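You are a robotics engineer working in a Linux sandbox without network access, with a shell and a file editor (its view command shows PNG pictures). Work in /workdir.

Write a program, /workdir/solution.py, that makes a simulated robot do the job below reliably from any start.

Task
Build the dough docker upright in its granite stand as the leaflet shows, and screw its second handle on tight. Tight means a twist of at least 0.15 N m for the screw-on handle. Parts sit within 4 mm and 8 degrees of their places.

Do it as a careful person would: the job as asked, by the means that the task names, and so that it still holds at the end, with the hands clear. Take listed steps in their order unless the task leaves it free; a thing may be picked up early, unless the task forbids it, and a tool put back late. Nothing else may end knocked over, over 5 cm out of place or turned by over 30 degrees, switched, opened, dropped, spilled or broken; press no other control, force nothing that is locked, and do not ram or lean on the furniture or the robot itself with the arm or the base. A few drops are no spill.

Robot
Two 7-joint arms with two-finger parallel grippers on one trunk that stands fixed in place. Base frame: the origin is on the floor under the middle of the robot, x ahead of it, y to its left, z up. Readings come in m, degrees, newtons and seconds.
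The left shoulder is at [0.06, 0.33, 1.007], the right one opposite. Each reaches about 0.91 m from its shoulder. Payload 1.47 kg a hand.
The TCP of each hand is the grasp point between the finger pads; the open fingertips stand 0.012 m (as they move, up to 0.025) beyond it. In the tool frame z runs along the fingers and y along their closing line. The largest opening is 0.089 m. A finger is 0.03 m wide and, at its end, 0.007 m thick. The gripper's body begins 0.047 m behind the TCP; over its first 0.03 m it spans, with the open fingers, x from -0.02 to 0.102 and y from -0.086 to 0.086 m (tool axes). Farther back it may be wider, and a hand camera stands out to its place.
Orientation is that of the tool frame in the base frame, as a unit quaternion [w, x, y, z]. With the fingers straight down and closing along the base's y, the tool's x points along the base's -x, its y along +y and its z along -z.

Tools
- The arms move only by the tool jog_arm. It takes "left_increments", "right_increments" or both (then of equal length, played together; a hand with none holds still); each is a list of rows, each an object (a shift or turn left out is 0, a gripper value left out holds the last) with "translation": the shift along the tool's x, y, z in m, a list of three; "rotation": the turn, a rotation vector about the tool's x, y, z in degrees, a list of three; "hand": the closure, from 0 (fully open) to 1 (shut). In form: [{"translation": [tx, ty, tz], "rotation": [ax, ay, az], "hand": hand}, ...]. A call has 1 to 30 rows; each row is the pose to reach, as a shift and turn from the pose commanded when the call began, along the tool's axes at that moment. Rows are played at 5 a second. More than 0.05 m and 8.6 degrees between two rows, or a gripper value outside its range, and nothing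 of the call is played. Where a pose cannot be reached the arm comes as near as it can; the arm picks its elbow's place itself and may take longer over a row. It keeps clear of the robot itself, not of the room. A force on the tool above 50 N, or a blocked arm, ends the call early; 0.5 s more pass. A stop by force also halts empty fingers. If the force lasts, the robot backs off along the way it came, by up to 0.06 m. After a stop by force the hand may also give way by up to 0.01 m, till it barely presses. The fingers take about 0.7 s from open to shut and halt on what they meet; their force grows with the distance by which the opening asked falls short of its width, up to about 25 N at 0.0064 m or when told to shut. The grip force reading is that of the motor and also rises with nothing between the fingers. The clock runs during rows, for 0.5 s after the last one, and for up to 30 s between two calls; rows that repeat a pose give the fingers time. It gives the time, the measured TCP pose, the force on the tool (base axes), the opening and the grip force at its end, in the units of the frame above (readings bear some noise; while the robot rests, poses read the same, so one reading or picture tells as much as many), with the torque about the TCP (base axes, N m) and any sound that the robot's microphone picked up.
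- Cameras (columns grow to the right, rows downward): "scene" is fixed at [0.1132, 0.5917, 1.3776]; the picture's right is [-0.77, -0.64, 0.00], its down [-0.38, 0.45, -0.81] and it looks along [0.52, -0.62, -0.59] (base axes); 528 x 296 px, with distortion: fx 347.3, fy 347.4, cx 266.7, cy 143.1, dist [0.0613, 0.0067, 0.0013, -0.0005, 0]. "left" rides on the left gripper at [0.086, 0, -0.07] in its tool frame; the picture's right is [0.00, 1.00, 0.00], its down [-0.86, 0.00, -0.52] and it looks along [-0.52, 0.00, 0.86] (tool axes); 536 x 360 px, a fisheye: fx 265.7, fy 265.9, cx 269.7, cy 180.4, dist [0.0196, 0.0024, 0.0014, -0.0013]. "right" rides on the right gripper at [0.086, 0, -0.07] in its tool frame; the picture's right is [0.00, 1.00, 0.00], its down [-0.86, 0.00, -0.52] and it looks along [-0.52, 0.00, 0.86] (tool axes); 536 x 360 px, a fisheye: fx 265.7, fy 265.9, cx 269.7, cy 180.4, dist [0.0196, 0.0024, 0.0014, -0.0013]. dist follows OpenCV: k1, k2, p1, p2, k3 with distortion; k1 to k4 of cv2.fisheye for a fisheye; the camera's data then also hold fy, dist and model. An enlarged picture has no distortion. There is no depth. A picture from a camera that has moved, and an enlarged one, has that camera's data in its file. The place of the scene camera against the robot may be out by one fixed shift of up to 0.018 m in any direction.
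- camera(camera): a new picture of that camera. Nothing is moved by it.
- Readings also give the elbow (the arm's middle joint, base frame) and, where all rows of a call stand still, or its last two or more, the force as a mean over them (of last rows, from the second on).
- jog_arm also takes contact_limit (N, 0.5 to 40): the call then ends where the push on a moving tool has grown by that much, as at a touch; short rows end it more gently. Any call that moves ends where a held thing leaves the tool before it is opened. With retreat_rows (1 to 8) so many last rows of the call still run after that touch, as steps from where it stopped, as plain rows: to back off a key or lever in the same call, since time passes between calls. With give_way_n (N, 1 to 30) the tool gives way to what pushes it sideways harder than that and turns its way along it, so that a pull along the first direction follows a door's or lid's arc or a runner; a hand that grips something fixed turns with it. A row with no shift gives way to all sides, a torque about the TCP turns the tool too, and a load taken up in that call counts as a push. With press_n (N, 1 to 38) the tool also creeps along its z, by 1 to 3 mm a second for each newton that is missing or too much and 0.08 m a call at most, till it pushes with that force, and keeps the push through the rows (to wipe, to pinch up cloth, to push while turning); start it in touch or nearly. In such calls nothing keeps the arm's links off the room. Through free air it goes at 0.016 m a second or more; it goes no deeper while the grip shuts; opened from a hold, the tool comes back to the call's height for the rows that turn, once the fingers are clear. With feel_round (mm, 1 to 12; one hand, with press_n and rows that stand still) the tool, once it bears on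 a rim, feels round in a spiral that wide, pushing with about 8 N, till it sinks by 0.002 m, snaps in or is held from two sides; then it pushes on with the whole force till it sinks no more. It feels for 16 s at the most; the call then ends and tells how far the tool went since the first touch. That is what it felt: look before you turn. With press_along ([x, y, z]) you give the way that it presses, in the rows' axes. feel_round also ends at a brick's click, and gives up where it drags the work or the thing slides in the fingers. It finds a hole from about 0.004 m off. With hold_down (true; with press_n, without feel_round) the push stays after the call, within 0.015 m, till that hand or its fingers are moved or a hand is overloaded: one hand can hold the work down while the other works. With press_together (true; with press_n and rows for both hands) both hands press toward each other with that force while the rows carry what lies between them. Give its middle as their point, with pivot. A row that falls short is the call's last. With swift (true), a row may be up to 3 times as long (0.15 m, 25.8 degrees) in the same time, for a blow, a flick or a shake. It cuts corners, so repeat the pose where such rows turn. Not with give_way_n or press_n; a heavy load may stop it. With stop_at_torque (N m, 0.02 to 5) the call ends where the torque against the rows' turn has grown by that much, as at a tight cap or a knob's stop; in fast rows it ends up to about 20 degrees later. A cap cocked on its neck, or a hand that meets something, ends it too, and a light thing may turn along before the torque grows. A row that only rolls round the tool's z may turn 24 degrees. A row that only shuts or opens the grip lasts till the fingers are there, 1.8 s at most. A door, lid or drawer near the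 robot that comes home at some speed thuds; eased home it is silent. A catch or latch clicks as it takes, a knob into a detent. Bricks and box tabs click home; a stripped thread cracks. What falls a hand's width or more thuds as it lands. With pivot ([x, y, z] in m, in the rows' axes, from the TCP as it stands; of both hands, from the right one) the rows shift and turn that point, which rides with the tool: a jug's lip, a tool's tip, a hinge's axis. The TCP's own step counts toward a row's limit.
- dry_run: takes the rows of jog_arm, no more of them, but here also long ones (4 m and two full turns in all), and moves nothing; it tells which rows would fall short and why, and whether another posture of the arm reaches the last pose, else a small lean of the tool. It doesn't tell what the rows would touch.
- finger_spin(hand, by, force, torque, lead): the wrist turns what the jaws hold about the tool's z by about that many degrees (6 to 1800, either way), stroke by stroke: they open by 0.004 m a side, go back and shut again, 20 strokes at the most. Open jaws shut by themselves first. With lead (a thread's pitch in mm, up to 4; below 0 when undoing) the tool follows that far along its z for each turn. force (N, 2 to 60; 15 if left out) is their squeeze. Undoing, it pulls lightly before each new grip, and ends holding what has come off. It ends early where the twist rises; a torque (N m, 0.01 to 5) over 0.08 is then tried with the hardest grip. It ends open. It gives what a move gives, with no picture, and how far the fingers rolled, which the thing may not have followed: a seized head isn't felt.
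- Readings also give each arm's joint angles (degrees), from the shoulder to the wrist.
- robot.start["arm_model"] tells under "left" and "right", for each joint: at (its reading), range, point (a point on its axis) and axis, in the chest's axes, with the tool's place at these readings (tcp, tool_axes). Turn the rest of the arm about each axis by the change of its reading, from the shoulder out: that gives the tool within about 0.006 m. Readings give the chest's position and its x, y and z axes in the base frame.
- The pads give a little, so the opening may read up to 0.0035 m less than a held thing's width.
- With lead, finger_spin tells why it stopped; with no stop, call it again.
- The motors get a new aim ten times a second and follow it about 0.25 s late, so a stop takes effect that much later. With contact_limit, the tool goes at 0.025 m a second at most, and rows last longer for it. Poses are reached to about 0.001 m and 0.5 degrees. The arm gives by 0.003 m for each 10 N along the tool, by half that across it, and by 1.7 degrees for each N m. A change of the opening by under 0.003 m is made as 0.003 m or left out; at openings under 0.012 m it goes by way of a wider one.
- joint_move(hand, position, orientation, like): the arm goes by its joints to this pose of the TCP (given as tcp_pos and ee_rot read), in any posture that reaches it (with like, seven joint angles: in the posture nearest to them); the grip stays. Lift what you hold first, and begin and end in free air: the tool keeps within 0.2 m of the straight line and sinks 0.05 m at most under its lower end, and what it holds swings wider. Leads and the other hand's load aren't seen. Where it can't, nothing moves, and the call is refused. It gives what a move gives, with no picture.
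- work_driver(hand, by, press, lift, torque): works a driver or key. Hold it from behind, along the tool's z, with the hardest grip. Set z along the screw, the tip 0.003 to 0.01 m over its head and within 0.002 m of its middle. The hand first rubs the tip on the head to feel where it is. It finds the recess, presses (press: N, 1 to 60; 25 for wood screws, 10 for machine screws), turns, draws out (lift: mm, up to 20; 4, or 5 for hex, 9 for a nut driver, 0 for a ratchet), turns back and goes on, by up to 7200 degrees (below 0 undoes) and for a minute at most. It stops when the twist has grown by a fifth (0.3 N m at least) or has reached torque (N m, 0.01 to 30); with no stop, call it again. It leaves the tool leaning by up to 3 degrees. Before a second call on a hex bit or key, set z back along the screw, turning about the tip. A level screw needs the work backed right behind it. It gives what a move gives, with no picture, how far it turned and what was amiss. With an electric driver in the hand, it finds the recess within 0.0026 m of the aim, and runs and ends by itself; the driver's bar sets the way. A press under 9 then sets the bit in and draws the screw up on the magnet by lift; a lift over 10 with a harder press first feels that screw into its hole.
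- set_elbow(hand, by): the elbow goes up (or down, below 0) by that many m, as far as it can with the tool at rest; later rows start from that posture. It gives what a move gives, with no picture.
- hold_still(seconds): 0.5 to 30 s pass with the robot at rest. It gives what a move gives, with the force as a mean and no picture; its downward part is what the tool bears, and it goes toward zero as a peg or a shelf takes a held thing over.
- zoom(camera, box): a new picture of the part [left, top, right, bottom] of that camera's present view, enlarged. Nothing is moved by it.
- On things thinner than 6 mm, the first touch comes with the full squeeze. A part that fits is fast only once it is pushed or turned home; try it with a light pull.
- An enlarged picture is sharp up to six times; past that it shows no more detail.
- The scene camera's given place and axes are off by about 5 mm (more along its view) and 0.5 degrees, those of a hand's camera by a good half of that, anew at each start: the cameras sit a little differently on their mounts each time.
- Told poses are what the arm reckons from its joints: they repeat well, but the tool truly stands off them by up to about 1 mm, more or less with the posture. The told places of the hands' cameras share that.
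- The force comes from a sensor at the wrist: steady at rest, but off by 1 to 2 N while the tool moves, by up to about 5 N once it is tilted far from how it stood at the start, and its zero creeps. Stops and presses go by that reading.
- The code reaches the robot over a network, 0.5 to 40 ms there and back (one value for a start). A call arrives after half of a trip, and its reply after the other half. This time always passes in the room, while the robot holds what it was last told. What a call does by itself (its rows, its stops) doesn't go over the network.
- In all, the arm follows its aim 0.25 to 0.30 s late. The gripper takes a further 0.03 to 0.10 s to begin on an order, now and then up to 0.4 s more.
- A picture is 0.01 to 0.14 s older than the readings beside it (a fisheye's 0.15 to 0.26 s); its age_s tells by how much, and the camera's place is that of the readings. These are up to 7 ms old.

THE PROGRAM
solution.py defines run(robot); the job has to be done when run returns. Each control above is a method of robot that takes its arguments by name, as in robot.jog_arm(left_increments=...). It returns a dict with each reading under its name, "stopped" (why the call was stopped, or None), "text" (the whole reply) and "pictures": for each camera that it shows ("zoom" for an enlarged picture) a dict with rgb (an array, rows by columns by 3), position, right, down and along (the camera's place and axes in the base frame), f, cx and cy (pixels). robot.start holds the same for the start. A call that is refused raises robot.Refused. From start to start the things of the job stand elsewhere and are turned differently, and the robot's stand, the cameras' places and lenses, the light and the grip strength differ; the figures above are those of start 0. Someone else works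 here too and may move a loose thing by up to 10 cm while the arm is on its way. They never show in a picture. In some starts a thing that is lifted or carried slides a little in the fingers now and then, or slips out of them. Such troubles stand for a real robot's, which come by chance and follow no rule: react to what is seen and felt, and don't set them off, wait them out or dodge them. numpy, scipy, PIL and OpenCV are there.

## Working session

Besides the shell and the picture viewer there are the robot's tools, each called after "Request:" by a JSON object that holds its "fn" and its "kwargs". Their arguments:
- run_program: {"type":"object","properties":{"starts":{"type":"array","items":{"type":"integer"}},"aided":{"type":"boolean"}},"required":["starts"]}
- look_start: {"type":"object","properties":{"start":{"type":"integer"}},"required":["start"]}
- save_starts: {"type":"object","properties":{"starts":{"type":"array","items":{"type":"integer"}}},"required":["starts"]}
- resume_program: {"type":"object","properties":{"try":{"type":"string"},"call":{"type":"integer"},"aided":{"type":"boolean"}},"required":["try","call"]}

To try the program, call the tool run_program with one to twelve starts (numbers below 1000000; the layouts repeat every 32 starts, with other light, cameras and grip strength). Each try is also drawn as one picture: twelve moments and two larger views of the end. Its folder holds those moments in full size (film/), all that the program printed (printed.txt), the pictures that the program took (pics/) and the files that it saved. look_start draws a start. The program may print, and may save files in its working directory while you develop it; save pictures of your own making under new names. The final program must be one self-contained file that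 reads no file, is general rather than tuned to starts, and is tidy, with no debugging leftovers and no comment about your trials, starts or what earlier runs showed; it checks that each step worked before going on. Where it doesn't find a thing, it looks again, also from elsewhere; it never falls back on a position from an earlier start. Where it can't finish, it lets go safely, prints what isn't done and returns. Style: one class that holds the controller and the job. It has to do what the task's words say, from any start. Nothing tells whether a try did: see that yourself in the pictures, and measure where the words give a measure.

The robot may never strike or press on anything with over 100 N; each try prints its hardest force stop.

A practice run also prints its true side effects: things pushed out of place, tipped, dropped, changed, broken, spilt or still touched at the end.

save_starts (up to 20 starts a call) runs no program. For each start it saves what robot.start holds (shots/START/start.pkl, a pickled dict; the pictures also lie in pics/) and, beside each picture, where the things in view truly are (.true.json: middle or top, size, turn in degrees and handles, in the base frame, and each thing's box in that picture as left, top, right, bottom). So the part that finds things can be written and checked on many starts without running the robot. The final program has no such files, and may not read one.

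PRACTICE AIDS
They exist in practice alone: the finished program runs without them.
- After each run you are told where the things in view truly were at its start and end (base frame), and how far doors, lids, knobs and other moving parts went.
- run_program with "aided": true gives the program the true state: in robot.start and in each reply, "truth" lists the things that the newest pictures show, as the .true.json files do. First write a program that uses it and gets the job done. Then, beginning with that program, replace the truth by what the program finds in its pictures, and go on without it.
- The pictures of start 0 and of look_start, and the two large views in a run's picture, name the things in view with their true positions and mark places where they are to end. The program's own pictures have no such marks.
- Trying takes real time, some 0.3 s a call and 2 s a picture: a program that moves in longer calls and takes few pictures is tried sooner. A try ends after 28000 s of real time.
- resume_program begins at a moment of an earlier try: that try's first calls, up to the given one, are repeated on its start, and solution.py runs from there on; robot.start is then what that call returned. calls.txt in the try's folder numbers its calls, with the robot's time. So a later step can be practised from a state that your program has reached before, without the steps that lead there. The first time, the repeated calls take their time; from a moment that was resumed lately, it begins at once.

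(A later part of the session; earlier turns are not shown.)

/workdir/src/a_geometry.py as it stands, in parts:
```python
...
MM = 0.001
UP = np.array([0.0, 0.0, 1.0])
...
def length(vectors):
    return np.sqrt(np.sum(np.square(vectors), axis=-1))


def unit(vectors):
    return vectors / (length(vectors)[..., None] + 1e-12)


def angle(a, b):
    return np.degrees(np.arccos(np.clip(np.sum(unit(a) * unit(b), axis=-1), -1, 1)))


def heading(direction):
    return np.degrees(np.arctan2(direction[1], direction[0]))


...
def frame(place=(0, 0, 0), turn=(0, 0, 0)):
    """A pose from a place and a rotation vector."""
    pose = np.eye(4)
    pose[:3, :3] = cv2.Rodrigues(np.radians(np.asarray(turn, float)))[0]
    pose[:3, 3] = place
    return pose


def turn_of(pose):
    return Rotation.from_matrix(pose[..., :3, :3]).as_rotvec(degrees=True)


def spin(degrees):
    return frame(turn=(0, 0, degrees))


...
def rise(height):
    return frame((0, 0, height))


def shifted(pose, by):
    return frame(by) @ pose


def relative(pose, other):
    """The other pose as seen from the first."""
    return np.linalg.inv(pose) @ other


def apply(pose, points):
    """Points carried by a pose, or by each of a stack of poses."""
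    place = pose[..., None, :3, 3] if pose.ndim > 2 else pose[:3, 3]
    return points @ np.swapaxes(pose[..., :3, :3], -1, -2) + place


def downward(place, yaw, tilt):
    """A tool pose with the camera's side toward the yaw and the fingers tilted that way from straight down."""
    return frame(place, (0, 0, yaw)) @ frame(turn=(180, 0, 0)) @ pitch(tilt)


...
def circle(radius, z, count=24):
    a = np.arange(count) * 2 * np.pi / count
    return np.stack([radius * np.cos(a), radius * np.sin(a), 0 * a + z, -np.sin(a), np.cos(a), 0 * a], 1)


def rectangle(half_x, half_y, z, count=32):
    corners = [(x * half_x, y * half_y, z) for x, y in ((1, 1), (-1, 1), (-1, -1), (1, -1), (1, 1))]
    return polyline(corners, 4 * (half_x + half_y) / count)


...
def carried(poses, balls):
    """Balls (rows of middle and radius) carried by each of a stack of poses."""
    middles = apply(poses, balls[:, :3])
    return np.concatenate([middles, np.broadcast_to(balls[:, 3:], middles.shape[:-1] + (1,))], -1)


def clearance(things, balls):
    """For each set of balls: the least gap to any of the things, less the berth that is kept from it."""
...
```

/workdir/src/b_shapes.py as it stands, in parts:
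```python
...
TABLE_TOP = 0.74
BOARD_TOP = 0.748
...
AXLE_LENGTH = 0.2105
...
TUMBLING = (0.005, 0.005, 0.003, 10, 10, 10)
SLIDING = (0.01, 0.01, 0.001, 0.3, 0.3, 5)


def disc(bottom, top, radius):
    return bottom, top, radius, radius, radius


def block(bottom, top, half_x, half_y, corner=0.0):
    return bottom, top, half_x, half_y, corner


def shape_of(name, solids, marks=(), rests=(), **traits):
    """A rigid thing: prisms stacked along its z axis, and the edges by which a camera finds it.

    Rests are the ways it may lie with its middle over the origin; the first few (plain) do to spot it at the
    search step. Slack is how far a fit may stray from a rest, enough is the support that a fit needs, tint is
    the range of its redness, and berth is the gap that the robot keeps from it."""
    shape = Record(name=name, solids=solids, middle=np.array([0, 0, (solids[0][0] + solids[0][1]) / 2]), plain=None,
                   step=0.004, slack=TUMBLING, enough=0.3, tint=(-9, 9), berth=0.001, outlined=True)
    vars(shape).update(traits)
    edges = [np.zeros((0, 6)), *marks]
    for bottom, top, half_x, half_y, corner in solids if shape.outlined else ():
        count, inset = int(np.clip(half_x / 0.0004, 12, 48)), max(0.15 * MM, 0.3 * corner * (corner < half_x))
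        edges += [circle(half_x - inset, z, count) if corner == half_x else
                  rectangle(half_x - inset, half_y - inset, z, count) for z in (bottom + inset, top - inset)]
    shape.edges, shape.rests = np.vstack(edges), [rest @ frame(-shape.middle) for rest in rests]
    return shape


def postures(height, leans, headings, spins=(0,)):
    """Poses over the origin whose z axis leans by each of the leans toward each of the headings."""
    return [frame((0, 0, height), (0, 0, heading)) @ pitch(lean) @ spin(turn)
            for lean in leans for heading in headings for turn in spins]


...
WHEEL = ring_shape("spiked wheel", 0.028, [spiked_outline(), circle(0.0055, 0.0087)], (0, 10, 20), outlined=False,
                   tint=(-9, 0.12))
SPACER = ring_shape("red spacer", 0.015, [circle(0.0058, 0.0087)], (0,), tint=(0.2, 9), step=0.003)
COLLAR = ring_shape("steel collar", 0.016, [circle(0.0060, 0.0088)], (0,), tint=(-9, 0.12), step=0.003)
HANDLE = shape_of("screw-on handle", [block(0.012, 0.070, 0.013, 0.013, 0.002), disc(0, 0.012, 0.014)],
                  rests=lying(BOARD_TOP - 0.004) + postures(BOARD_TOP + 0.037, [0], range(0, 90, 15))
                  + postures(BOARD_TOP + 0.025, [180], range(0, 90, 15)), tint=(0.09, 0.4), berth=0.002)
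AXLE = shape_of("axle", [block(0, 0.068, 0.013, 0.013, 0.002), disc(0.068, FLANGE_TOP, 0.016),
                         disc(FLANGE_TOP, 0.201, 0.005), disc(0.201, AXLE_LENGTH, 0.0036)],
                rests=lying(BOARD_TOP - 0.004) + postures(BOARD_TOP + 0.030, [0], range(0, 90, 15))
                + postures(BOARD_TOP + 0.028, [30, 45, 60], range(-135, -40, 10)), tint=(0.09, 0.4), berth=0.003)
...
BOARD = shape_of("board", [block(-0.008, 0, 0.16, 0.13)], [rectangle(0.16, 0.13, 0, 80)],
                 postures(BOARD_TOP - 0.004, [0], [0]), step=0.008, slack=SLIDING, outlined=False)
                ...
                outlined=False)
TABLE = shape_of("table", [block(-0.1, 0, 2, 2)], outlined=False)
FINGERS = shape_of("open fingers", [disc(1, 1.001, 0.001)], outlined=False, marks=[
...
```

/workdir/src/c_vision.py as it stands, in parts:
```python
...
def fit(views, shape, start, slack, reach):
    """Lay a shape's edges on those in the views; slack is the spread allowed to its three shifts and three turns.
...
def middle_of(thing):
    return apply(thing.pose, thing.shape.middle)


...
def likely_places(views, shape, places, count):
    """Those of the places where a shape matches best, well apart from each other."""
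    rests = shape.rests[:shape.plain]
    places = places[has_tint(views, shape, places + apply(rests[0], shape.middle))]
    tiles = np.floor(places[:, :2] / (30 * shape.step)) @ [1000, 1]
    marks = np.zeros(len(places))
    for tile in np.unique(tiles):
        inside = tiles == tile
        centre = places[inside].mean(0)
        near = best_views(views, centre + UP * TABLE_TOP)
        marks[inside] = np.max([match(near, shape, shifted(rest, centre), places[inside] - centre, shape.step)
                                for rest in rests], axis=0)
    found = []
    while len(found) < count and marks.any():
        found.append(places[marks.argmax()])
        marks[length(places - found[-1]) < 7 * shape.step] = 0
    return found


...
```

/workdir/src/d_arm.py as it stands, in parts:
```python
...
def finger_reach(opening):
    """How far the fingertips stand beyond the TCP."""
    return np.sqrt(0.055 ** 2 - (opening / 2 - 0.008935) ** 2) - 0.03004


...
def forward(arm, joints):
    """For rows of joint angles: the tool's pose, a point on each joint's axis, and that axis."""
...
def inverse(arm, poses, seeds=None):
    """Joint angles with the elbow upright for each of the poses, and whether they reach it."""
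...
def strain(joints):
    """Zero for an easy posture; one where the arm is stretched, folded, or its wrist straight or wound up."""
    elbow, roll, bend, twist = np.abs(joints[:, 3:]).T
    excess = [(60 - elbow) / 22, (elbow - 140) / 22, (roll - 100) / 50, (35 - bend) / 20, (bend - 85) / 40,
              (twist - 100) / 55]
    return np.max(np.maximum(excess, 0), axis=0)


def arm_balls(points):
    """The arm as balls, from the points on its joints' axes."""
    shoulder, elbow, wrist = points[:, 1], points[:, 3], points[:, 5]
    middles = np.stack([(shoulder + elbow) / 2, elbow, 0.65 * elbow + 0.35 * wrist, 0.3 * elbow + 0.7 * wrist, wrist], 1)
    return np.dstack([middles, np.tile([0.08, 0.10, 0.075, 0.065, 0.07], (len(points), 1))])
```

View /workdir/out/m.png

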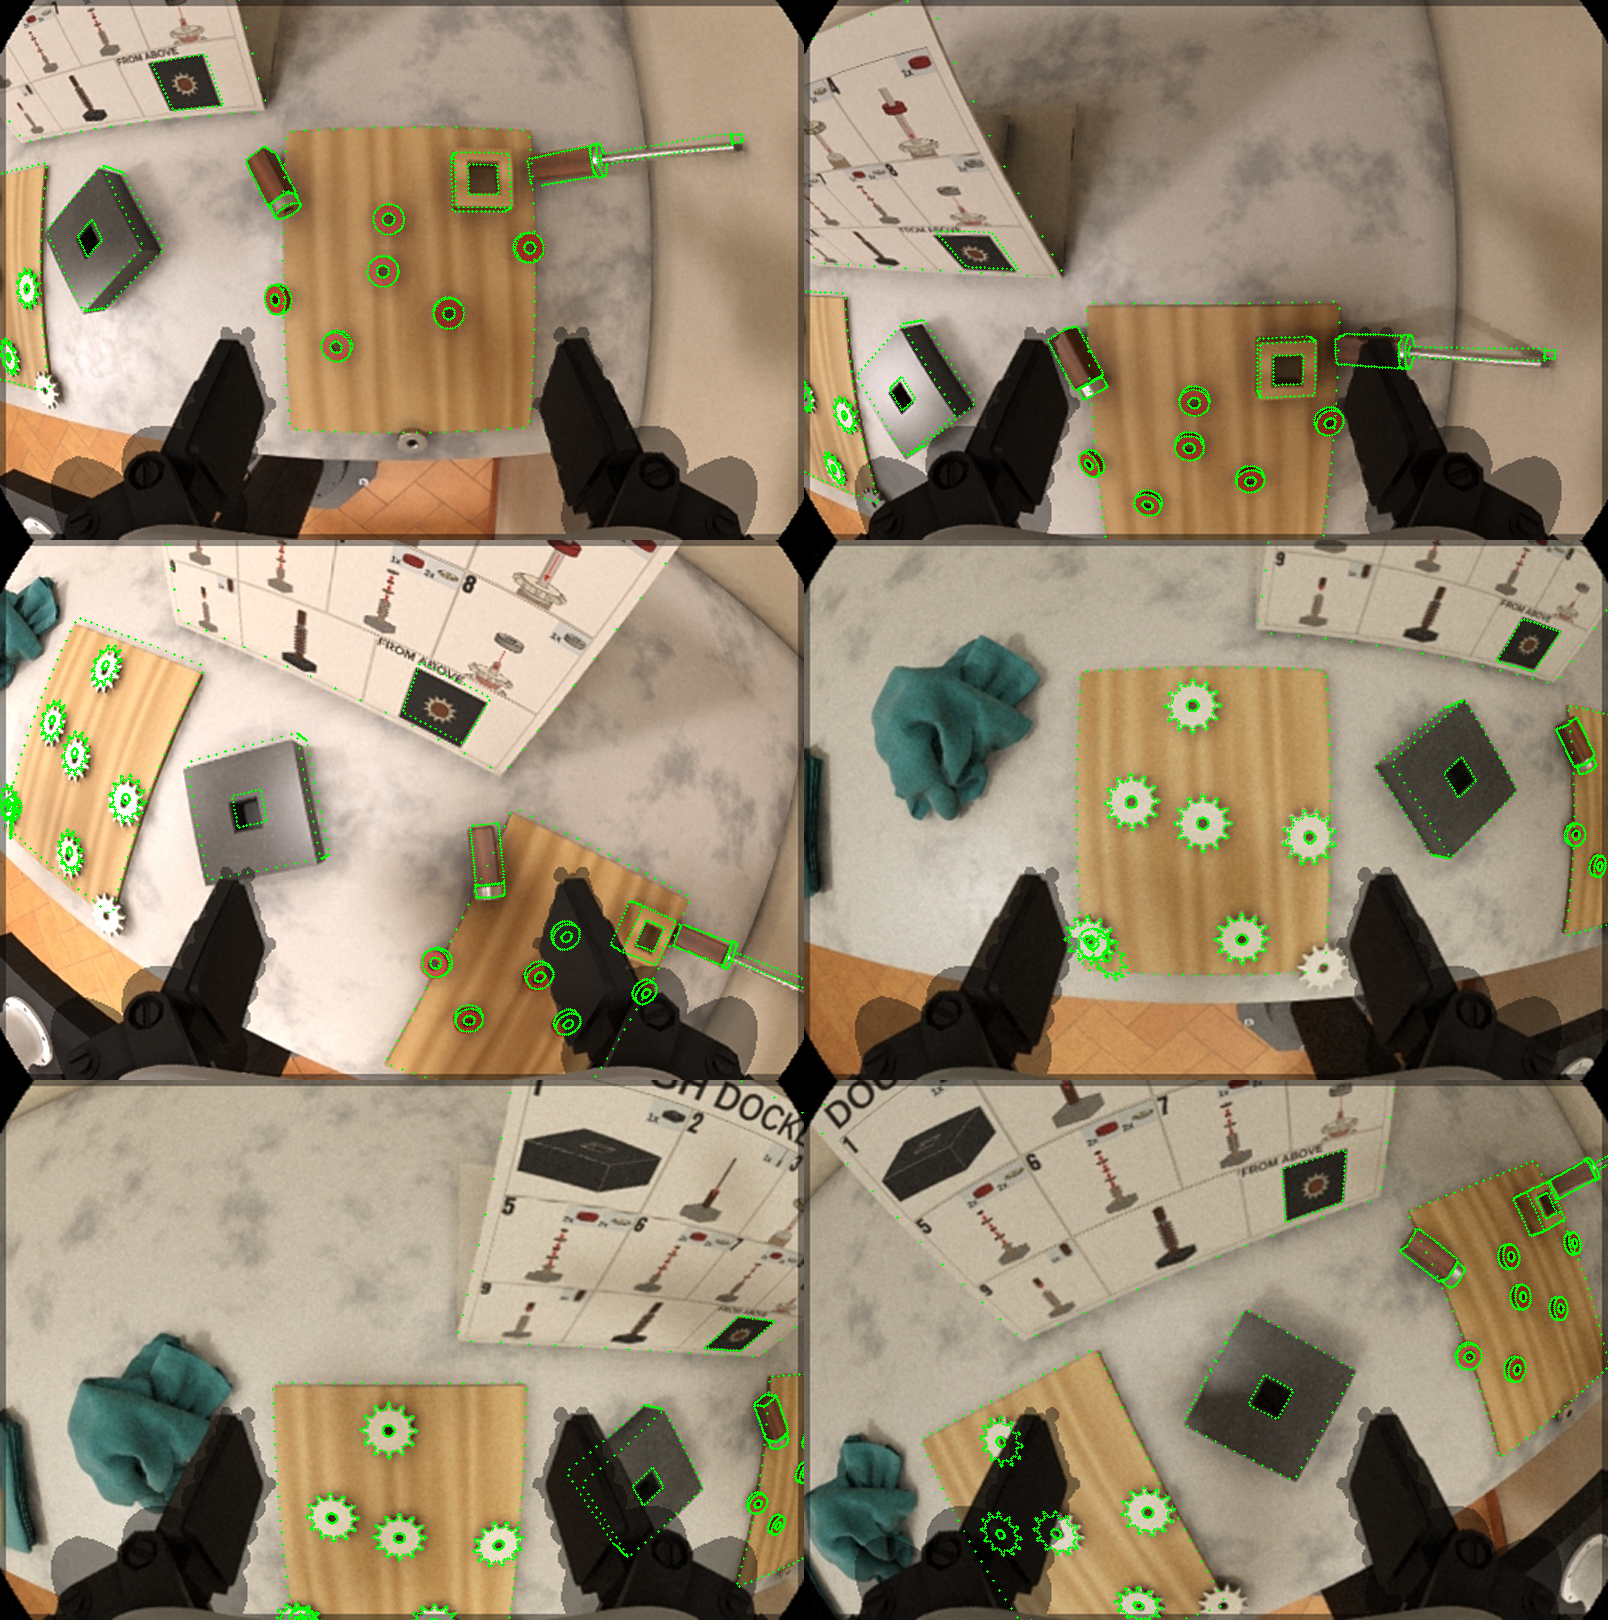

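```bash
cd /workdir
python - <<'EOF'
s=open('src/b_shapes.py').read()
a=s.index("    edges = [np.zeros((0, 6)), *marks]"); b=s.index("def postures(")
s=s[:a]+'''    outlines, balls = [], []
    for bottom, top, half_x, half_y, corner in solids:
        count, inset = int(np.clip(half_x / 0.0004, 12, 48)), max(0.15 * MM, 0.3 * corner * (corner < half_x))
        outlines += [circle(half_x - inset, z, count) if corner == half_x else
                     rectangle(half_x - inset, half_y - inset, z, count) for z in (bottom + inset, top - inset)]
        radius = min(half_x, (top - bottom) / 2)
        balls += [(0, 0, z, radius) for z in np.linspace(bottom + radius, top - radius, 1 + int((top - bottom) / 0.012))]
    shape.edges = np.vstack([*marks, *(outlines if shape.outlined else [])])
    shape.balls = np.vstack([np.vstack(outlines)[::3, :4] * [1, 1, 1, 0], balls])
    shape.rests = [rest @ frame(-shape.middle) for rest in rests]
    return shape


'''+s[b:]
s=s.replace('TABLE = shape_of("table", [block(-0.1, 0, 2, 2)], outlined=False)','''TABLE = shape_of("table", [block(-0.1, 0, 2, 2)])
STUD = shape_of("axle's stud", [disc(0.201, AXLE_LENGTH, 0.0036), disc(0.191, 0.201, 0.005)], slack=STANDING)''')
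s=s.replace('SLIDING = (0.01, 0.01, 0.001, 0.3, 0.3, 5)\n','SLIDING = (0.01, 0.01, 0.001, 0.3, 0.3, 5)\nSTANDING = (0.005, 0.005, 0.0005, 0.1, 0.1, 0.1)\n')
open('src/b_shapes.py','w').write(s)

s=open('src/c_vision.py').read()
a=s.index("    found = []\n    for thing in sorted(fits")
s=s[:a]+'''    found, apart = [], 1.6 * shape.solids[0][2]
    for thing in sorted(fits, key=lambda thing: -thing.support):
        if thing.support > shape.enough and all(length(middle_of(thing) - middle_of(f)) > apart for f in found):
            found.append(thing)
    return found[:count]


def settled(views, thing):
    """A part fitted anew as resting on the table or a board, and level where it nearly is."""
    shape, pose, sway = thing.shape, thing.pose, 3
    if angle(pose[:3, 2], UP) < 7:
        pose, sway = frame(middle_of(thing), (0, 0, heading(pose[:3, 0]))) @ frame(-shape.middle), 0.01
    balls = carried(pose, shape.balls)
    gap = min((balls[:, 2] - balls[:, 3]).min() - np.array([TABLE_TOP, BOARD_TOP]), key=abs)
    if abs(gap) > 0.005:
        return thing
    sight = middle_of(thing) - views[-1].pose[:3, 3]
    return fit(views, shape, shifted(pose, -gap * sight / sight[2]), (0.003, 0.003, 1e-5, sway, sway, 3), 0.001)


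'''
open('src/c_vision.py','w').write(s)
EOF
cat > src/e_plans.py <<'EOF'
# ------------------------------------------------------------------------------------------------ planning
APPROACH = 0.06
LIFT = 0.06
STROKE = 90
ROOM = 0.03


def ring_grips(width, spiked=False):
    """Grips across a ring, with the pads' lower corner just over its underside. Rows: pose, cost, family."""
    grips = []
    for tilt in (15, 10, 20, 1, 25, -10, 30, 35, 40):
        side, inset = np.sign(tilt), np.clip(0.0025 / np.tan(np.radians(abs(tilt))), 0.003, HALF_PAD)
        turns = range(15 * (abs(tilt) <= 15), 360, 30) if spiked else range(0, 360, 15)
        for low in (0.0015, 0.003):
            pose = downward((-side * inset, 0, low), 0, tilt) @ frame((side * HALF_PAD, 0, -finger_reach(width)))
            grips += [(spin(turn) @ pose, abs(tilt - 14) / 15 + 500 * low, (tilt, low)) for turn in turns]
    return grips


def rod_grips(width, heights, tilts, turns):
    """Grips across a rod, at heights along it and with the fingertips more or less deep past its axis."""
    return [(spin(turn) @ downward((0, 0, height), 0, tilt) @ rise(depth - finger_reach(width)),
             cost + abs(tilt - 20) / 100 + 80 * (0.016 - depth), (height, tilt, depth, turn % 90))
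            for height, cost in heights.items() for tilt in tilts for depth in (0.016, 0.010, 0.005, 0.001)
            for turn in turns]


def gripping(width, opening, grips):
    poses, costs, families = zip(*grips)
    return Record(width=width, opening=opening, poses=np.array(poses), costs=np.array(costs), families=families)


GRIPS = {
    WHEEL.name: gripping(0.055, 0.070, ring_grips(0.055, spiked=True)),
    SPACER.name: gripping(0.030, 0.044, ring_grips(0.030)),
    COLLAR.name: gripping(0.032, 0.046, ring_grips(0.032)),
    AXLE.name: gripping(0.010, 0.036, rod_grips(0.010, {0.185: 0, 0.14: 0.3, 0.105: 0.3}, range(25, 100, 10),
                                                range(0, 360, 15))),
    HANDLE.name: gripping(0.026, 0.046, rod_grips(0.026, {0.057: 0, 0.045: 0.1, 0.033: 0.4}, range(-120, 121, 10),
                                                  range(0, 360, 90)))}


def level_ahead(tools):
    """The level direction from the wrist to the camera's side."""
    return unit(np.cross(UP, tools[..., :3, 1]))


def backed(tools, distance=APPROACH):
    return tools @ rise(-distance)


def lifted(tools):
    return shifted(tools, LIFT * unit(UP - 0.5 * tools[..., :3, 2]))


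def efforts(arm, stages):
    """The cost of each of many moves, infinite where the arm can't make it, with the joint angles at its stages.

    A stage has the tool's poses, the balls that ride on it, and the things to keep clear of."""
    costs, joints = np.zeros(len(stages[0][0])), np.zeros((len(stages), len(stages[0][0]), 7))
    for tools, balls, things in stages:
        going = np.isfinite(costs)
        costs[going] += np.where(clearance(things, carried(tools[going], balls)) < 0, np.inf, 0)
    for number, (tools, balls, things) in enumerate(stages):
        going = np.isfinite(costs)
        joints[number, going], reached = inverse(arm, tools[going], joints[number - 1, going] if number else None)
        hard = strain(joints[number, going])
        standing = [thing for thing in things if thing.shape is not TABLE and thing.shape is not BOARD]
        gap = np.minimum(clearance(things, arm_balls(forward(arm, joints[number, going])[1])) / 5,
                         clearance(standing, carried(tools[going], balls)))
        cramped = np.maximum(1 - gap / 0.008, 0)
        costs[going] += np.where(reached & (hard < 1) & (gap >= 0), (2 * hard ** 2 + cramped) / len(stages), np.inf)
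    return costs + np.abs(joints[0, :, 6]) / 600, joints


def route(arm, start, end, balls, things):
    """The postures by which an arm gets from one posture to another with the most room, or None."""
    shoulder = arm.points[0]
    inward = -np.sign(shoulder[1]) * np.array([-15, 5, 25, 45])
    hubs = np.array([frame(shoulder, (0, 0, yaw)) @ downward((far, 0, high), 0, 15)
                     for yaw in inward for far, high in ((0.46, -0.1), (0.46, 0.08), (0.6, 0.06))])
    stops = np.vstack([start, end, inverse(arm, hubs)[0]])
    first, second = np.triu_indices(len(stops), 1)
    shares = np.linspace(0, 1, 30)[:, None]
    tools, points, _ = forward(arm, (stops[first, None] * (1 - shares) + stops[second, None] * shares).reshape(-1, 7))
    gaps = np.minimum(clearance(things, carried(tools, balls)), clearance(things, arm_balls(points)))
    gaps = gaps.reshape(len(first), -1)
    costs = np.zeros((len(stops), len(stops)))
    costs[first, second] = (40 + length(stops[first] - stops[second]) + 600 * np.mean(np.maximum(1 - gaps / ROOM, 0), 1))
    costs[first, second] *= gaps.min(1) > min(gaps[0, 0], 0.004) - 0.002
    before = dijkstra(costs, directed=False, indices=1, return_predecessors=True)[1]
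    way = [before[0]]
    while way[-1] > 1:
        way.append(before[way[-1]])
    return stops[way] if way[-1] == 1 else None


EOF
python - <<'EOF'
s=open('/workdir/src/a_geometry.py').read()
s=s.replace('''def shifted(pose, by):
    return frame(by) @ pose
''','''def shifted(pose, by):
    """A pose, or each of a stack of poses, shifted along the base's axes."""
    pose = pose.copy()
    pose[..., :3, 3] += by
    return pose
''').replace('''    return np.linalg.inv(pose) @ other
''','''    return np.linalg.inv(pose) @ other


def line(start, end, step, turn_step):
    """Poses from just after the start to the end, at most a step and a turn apart."""
    change = relative(start, end)
    shift, turn = change[:3, 3], turn_of(change)
    count = int(max(length(shift) / step, length(turn) / turn_step)) + 1
    return [start @ frame(shift * share, turn * share) for share in np.arange(1, count + 1) / count]
''')
open('/workdir/src/a_geometry.py','w').write(s)
EOF
```

```text
(no output)
```

```bash
cd /workdir && tail -42 solution.py | cut -c1-260; cat old/exp4.py | cut -c1-260; for r in 012 013 014 015; do echo == $r; grep -v zoom runs/${r}_start13/log.txt | cut -c1-200 | tail -7; done
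```

```text
    print('jmove',h,np.round(p,3),'like',np.round(np.degrees(q),1),round(e,4),'got',r[h+'_joint angles'],'err',np.round((x.pose(h)[0]-p)*1000,1),r[h+'_elbow'],r['stopped'],r['time'])
    return r
import builtins
_log=open('log.txt','w')
def print(*a,**k): builtins.print(*a,**k,file=_log,flush=True)
def tipz(w):
    y=0.035465-(0.0888-w)/2; return 0.012+np.sqrt(0.055**2-y*y)-0.042039
class Y(X):
    meta=[]
    def z(x,h,tag,P=None,zf=None,box=None):
        x.upd(x.r.hold_still(seconds=0.5))
        r=x.zoom(h,P,zf) if box is None else x.r.zoom(camera=h,box=box)
        x.meta.append(dict(h=h,tag=tag,pic=r['pictures']['zoom'],pose=x.pose(h),w=x.st[h+'_grip_width'],q=x.st[h+'_joint angles']))
        pickle.dump(x.meta,open('meta.pkl','wb'))
        return r
MODEL=pickle.load(open('/workdir/shots/13/start.pkl','rb')) if False else None
def mkview(p,c=np.zeros(6)):
    C=np.array([p['right'],p['down'],p['along']],float).T; u,_,vt=np.linalg.svd(C); T=np.eye(4); T[:3,:3]=u@vt; T[:3,3]=p['position']
    clear=np.zeros(p['rgb'].shape[:2],np.float32); clear[4:-4,4:-4]=1
    return Record(rgb=p['rgb'].astype(np.float32),told=T,pose=T@frame(c[:3],c[3:]),focal=np.array([p['f'],p.get('fy',p['f'])]),centre=np.array([p['cx'],p['cy']])-OFF,dist=np.array(p['dist']) if p.get('model')=='fisheye' else None,clear=clear,slopes={})
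OFF=0.0
CAL={'right':np.array([0.0033999708045687853, -0.0017326200663047347, 0.00451904524369034, -0.12806948508495378, -0.11369384728243853, -0.49958659099756275])}

def toolT(x,h):
    p,R=x.pose(h); T=np.eye(4); T[:3,:3]=R; T[:3,3]=p; return T
def seeh(x,h,H,box=[170,130,370,330]):
    v=mkview(x.z(h,'h',box=box)['pictures']['zoom'],CAL[h])
    a=np.arange(-10,11,1)*MM; sf=grid(a,a,[0]); mk=search([v],HANDLE,[H],sf,0.001)
    H,s=fit([v],HANDLE,shifted(H,sf[mk.argmax()]),[.003,.003,.002,1,1,2],0.002); print('seen',H[:3,3].round(4),H[:3,2].round(3),s)
    return H
def run(robot):
    x=Y(robot); z=x.z; h='right'
    def J(rows,**k):
        return x.upd(robot.jog_arm(right_increments=rows,**k))
    for k in range(7):
        r=J([{}]*4,press_n=4); print('press',r['right_tcp_pos'],r['right_wrist_force'],r['text'].split('chest axes')[1][55:])
        if k: r=J([{'rotation':[0,0,5*(i+1)]} for i in range(3)],press_n=4); print('turn',15*k,r['right_tcp_pos'],r['right_wrist_force'],r['right_torque'],r['text'].split('chest axes')[1][55:])
        r=J([{'translation':[0,0,-0.001*(i+1)]} for i in range(6)]); r=x.upd(robot.hold_still(seconds=0.5)); print('pull',r['right_tcp_pos'],r['right_mean force'],r['stopped'])
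        if r['right_mean force'][2]<-1.7: break
        r=J([{'translation':[0,0,0.001*(i+1)]} for i in range(8)],contact_limit=2)
    r=J([{'translation':[0,0,0.001*(i+1)]} for i in range(8)],contact_limit=3); print('down',r['right_tcp_pos'])
    J([{'hand':0.45}]*2); z(h,'on',box=[170,130,370,330]); robot.hold_still(seconds=5); z(h,'on',box=[170,130,370,330])
def run(robot):
    x=Y(robot); z=x.z; h='right'
    def J(rows,**k):
        return x.upd(robot.jog_arm(right_increments=rows,**k))
    for k in range(7):
        r=J([{}]*4,press_n=4); print('press',r['right_tcp_pos'],r['right_wrist_force'],r['text'].split('chest axes')[1][55:])
        if k: r=J([{'rotation':[0,0,5*(i+1)]} for i in range(3)],press_n=4); print('turn',15*k,r['right_tcp_pos'],r['right_wrist_force'],r['right_torque'],r['text'].split('chest axes')[1][55:])
        r=J([{'translation':[0,0,-0.001*(i+1)]} for i in range(6)]); r=x.upd(robot.hold_still(seconds=0.5)); print('pull',r['right_tcp_pos'],r['right_mean force'],r['stopped'])
        if r['right_mean force'][2]<-1.7: break
        r=J([{'translation':[0,0,0.001*(i+1)]} for i in range(8)],contact_limit=2)
    r=J([{'translation':[0,0,0.001*(i+1)]} for i in range(8)],contact_limit=3); print('down',r['right_tcp_pos'])
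    J([{'hand':0.45}]*2); z(h,'on',box=[170,130,370,330]); robot.hold_still(seconds=5); z(h,'on',box=[170,130,370,330])
== 012
grip right 1.0 0.026 24.9 [-0.4, -0.5, 0.0] None 171.2
move right [ 0.64  -0.26   1.076] err [-0.3  0.  -0.9] ang 0.16 q [6.0, 22.9, 1.2, 69.1, -0.5, 87.9, 0.0] F [-0.2, -0.2, -0.8] el [0.2208, -0.3121, 1.2561] t 175.0
jmove right [ 0.641 -0.038  1.051] like [26.7 45.2  0.  37.2  0.  97.6 -0.3] 0.0 got [25.8, 44.7, 2.2, 38.0, -1.6, 97.2, 0.4] err [ 0.  -1.6 -0.1] [0.2781, -0.2221, 1.178] None 178.3
move right [ 0.641  -0.038   1.0305] err [0.1 1.8 0.6] ang 0.22 q [25.8, 42.3, 2.3, 45.7, -1.7, 92.0, 0.3] F [-0.1, 0.0, -0.9] el [0.271, -0.2251, 1.1878] t 181.1
STOP stopped in row 5 (right hand): the force on the tool changed by as much as was asked; the commanded pose now lies on the row's line, as far along as the tool got
move right [ 0.641  -0.038   1.0115] err [ 0.3  0.9 14.2] ang 0.22 q [25.7, 41.5, 2.4, 47.9, -1.6, 90.6, 0.2] F [-0.1, 0.1, 0.4] el [0.2689, -0.227, 1.1919] t 182.7
grip right 0.5 0.0439 0.0 [-0.2, 0.0, 0.1] None 184.9
== 013
chest position: [-0.0, -0.0001, 1.007]
chest axes: [[1.0, 0.0, 0.0001], [0.0, 1.0, 0.0], [-0.0001, 0.0, 1.0]]
turn [0.6394, -0.037, 1.0249] [-0.1, 0.1, 4.3] [0.04, -0.07, 0.02] [29.1, 40.3, -4.8, 50.2, 3.3, 89.4, 38.4] None
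turn [0.6395, -0.038, 1.0249] [0.2, 0.5, 4.1] [0.15, -0.14, 0.02] [32.1, 40.0, -10.7, 51.2, 7.1, 88.9, 76.6] None
turn [0.6392, -0.0378, 1.0248] [0.4, 0.4, 4.3] [0.05, -0.13, 0.01] [35.3, 40.0, -16.8, 52.1, 10.8, 88.5, 115.2] None
turn [0.6396, -0.0379, 1.0247] [0.9, 0.4, 4.3] [0.09, -0.13, 0.02] [38.3, 40.8, -22.7, 51.8, 14.7, 89.0, 153.6] None
pull [0.6396, -0.0375, 1.0256] [0.5, 0.2, -2.4] None
== 014
more [0.7, 0.4, 0.3] [0.0, -0.03, 0.26] 0.026 [(92.0, [0.641, -0.038, 0.761]), (179.0, [0.641, -0.038, 0.853])]
more [0.6, 0.5, 0.0] [0.01, -0.03, 0.26] 0.026 [(92.0, [0.641, -0.038, 0.761]), (179.0, [0.641, -0.038, 0.853])]
more [0.7, 0.5, 0.2] [0.0, -0.01, 0.26] 0.026 [(92.0, [0.641, -0.038, 0.761]), (179.0, [0.641, -0.038, 0.853])]
more [0.9, 1.5, 0.0] [0.06, -0.07, 0.44] 0.026 [(92.0, [0.641, -0.038, 0.761]), (179.0, [0.641, -0.038, 0.853])]
more [1.4, 0.8, 0.0] [0.0, -0.07, 0.66] 0.0264 [(92.0, [0.641, -0.038, 0.761]), (178.0, [0.641, -0.039, 0.853])]
more [1.2, 0.3, 0.0] [0.01, -0.07, 0.74] 0.0268 [(91.0, [0.641, -0.039, 0.761]), (177.0, [0.641, -0.039, 0.853])]
move right [ 0.639  -0.0374  1.0726] err [-1.5 -1.3 -1. ] ang 0.2 q [25.1, 51.7, 7.7, 22.1, -6.2, 106.0, -79.7] F [-0.2, 0.0, 0.0] el [0.2949, -0.2131, 1.1481] t 239.0
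== 015
press [0.6391, -0.0378, 1.0266] [-0.2, -0.3, 3.0] 1.0]]
turn 75 [0.6394, -0.0379, 1.0266] [-0.2, -0.2, 3.6] [0.03, 0.01, -0.01] 1.0]]
pull [0.639, -0.0383, 1.0295] [-0.06, -0.06, -0.88] None
press [0.6394, -0.0381, 1.0266] [-0.4, -0.3, 3.8] 1.0]]
turn 90 [0.6386, -0.0378, 1.0266] [0.0, -0.4, 2.8] [0.02, -0.01, -0.01] 1.0]]
pull [0.6394, -0.038, 1.0297] [-0.09, -0.16, -0.92] None
down [0.6393, -0.0376, 1.0266]
```

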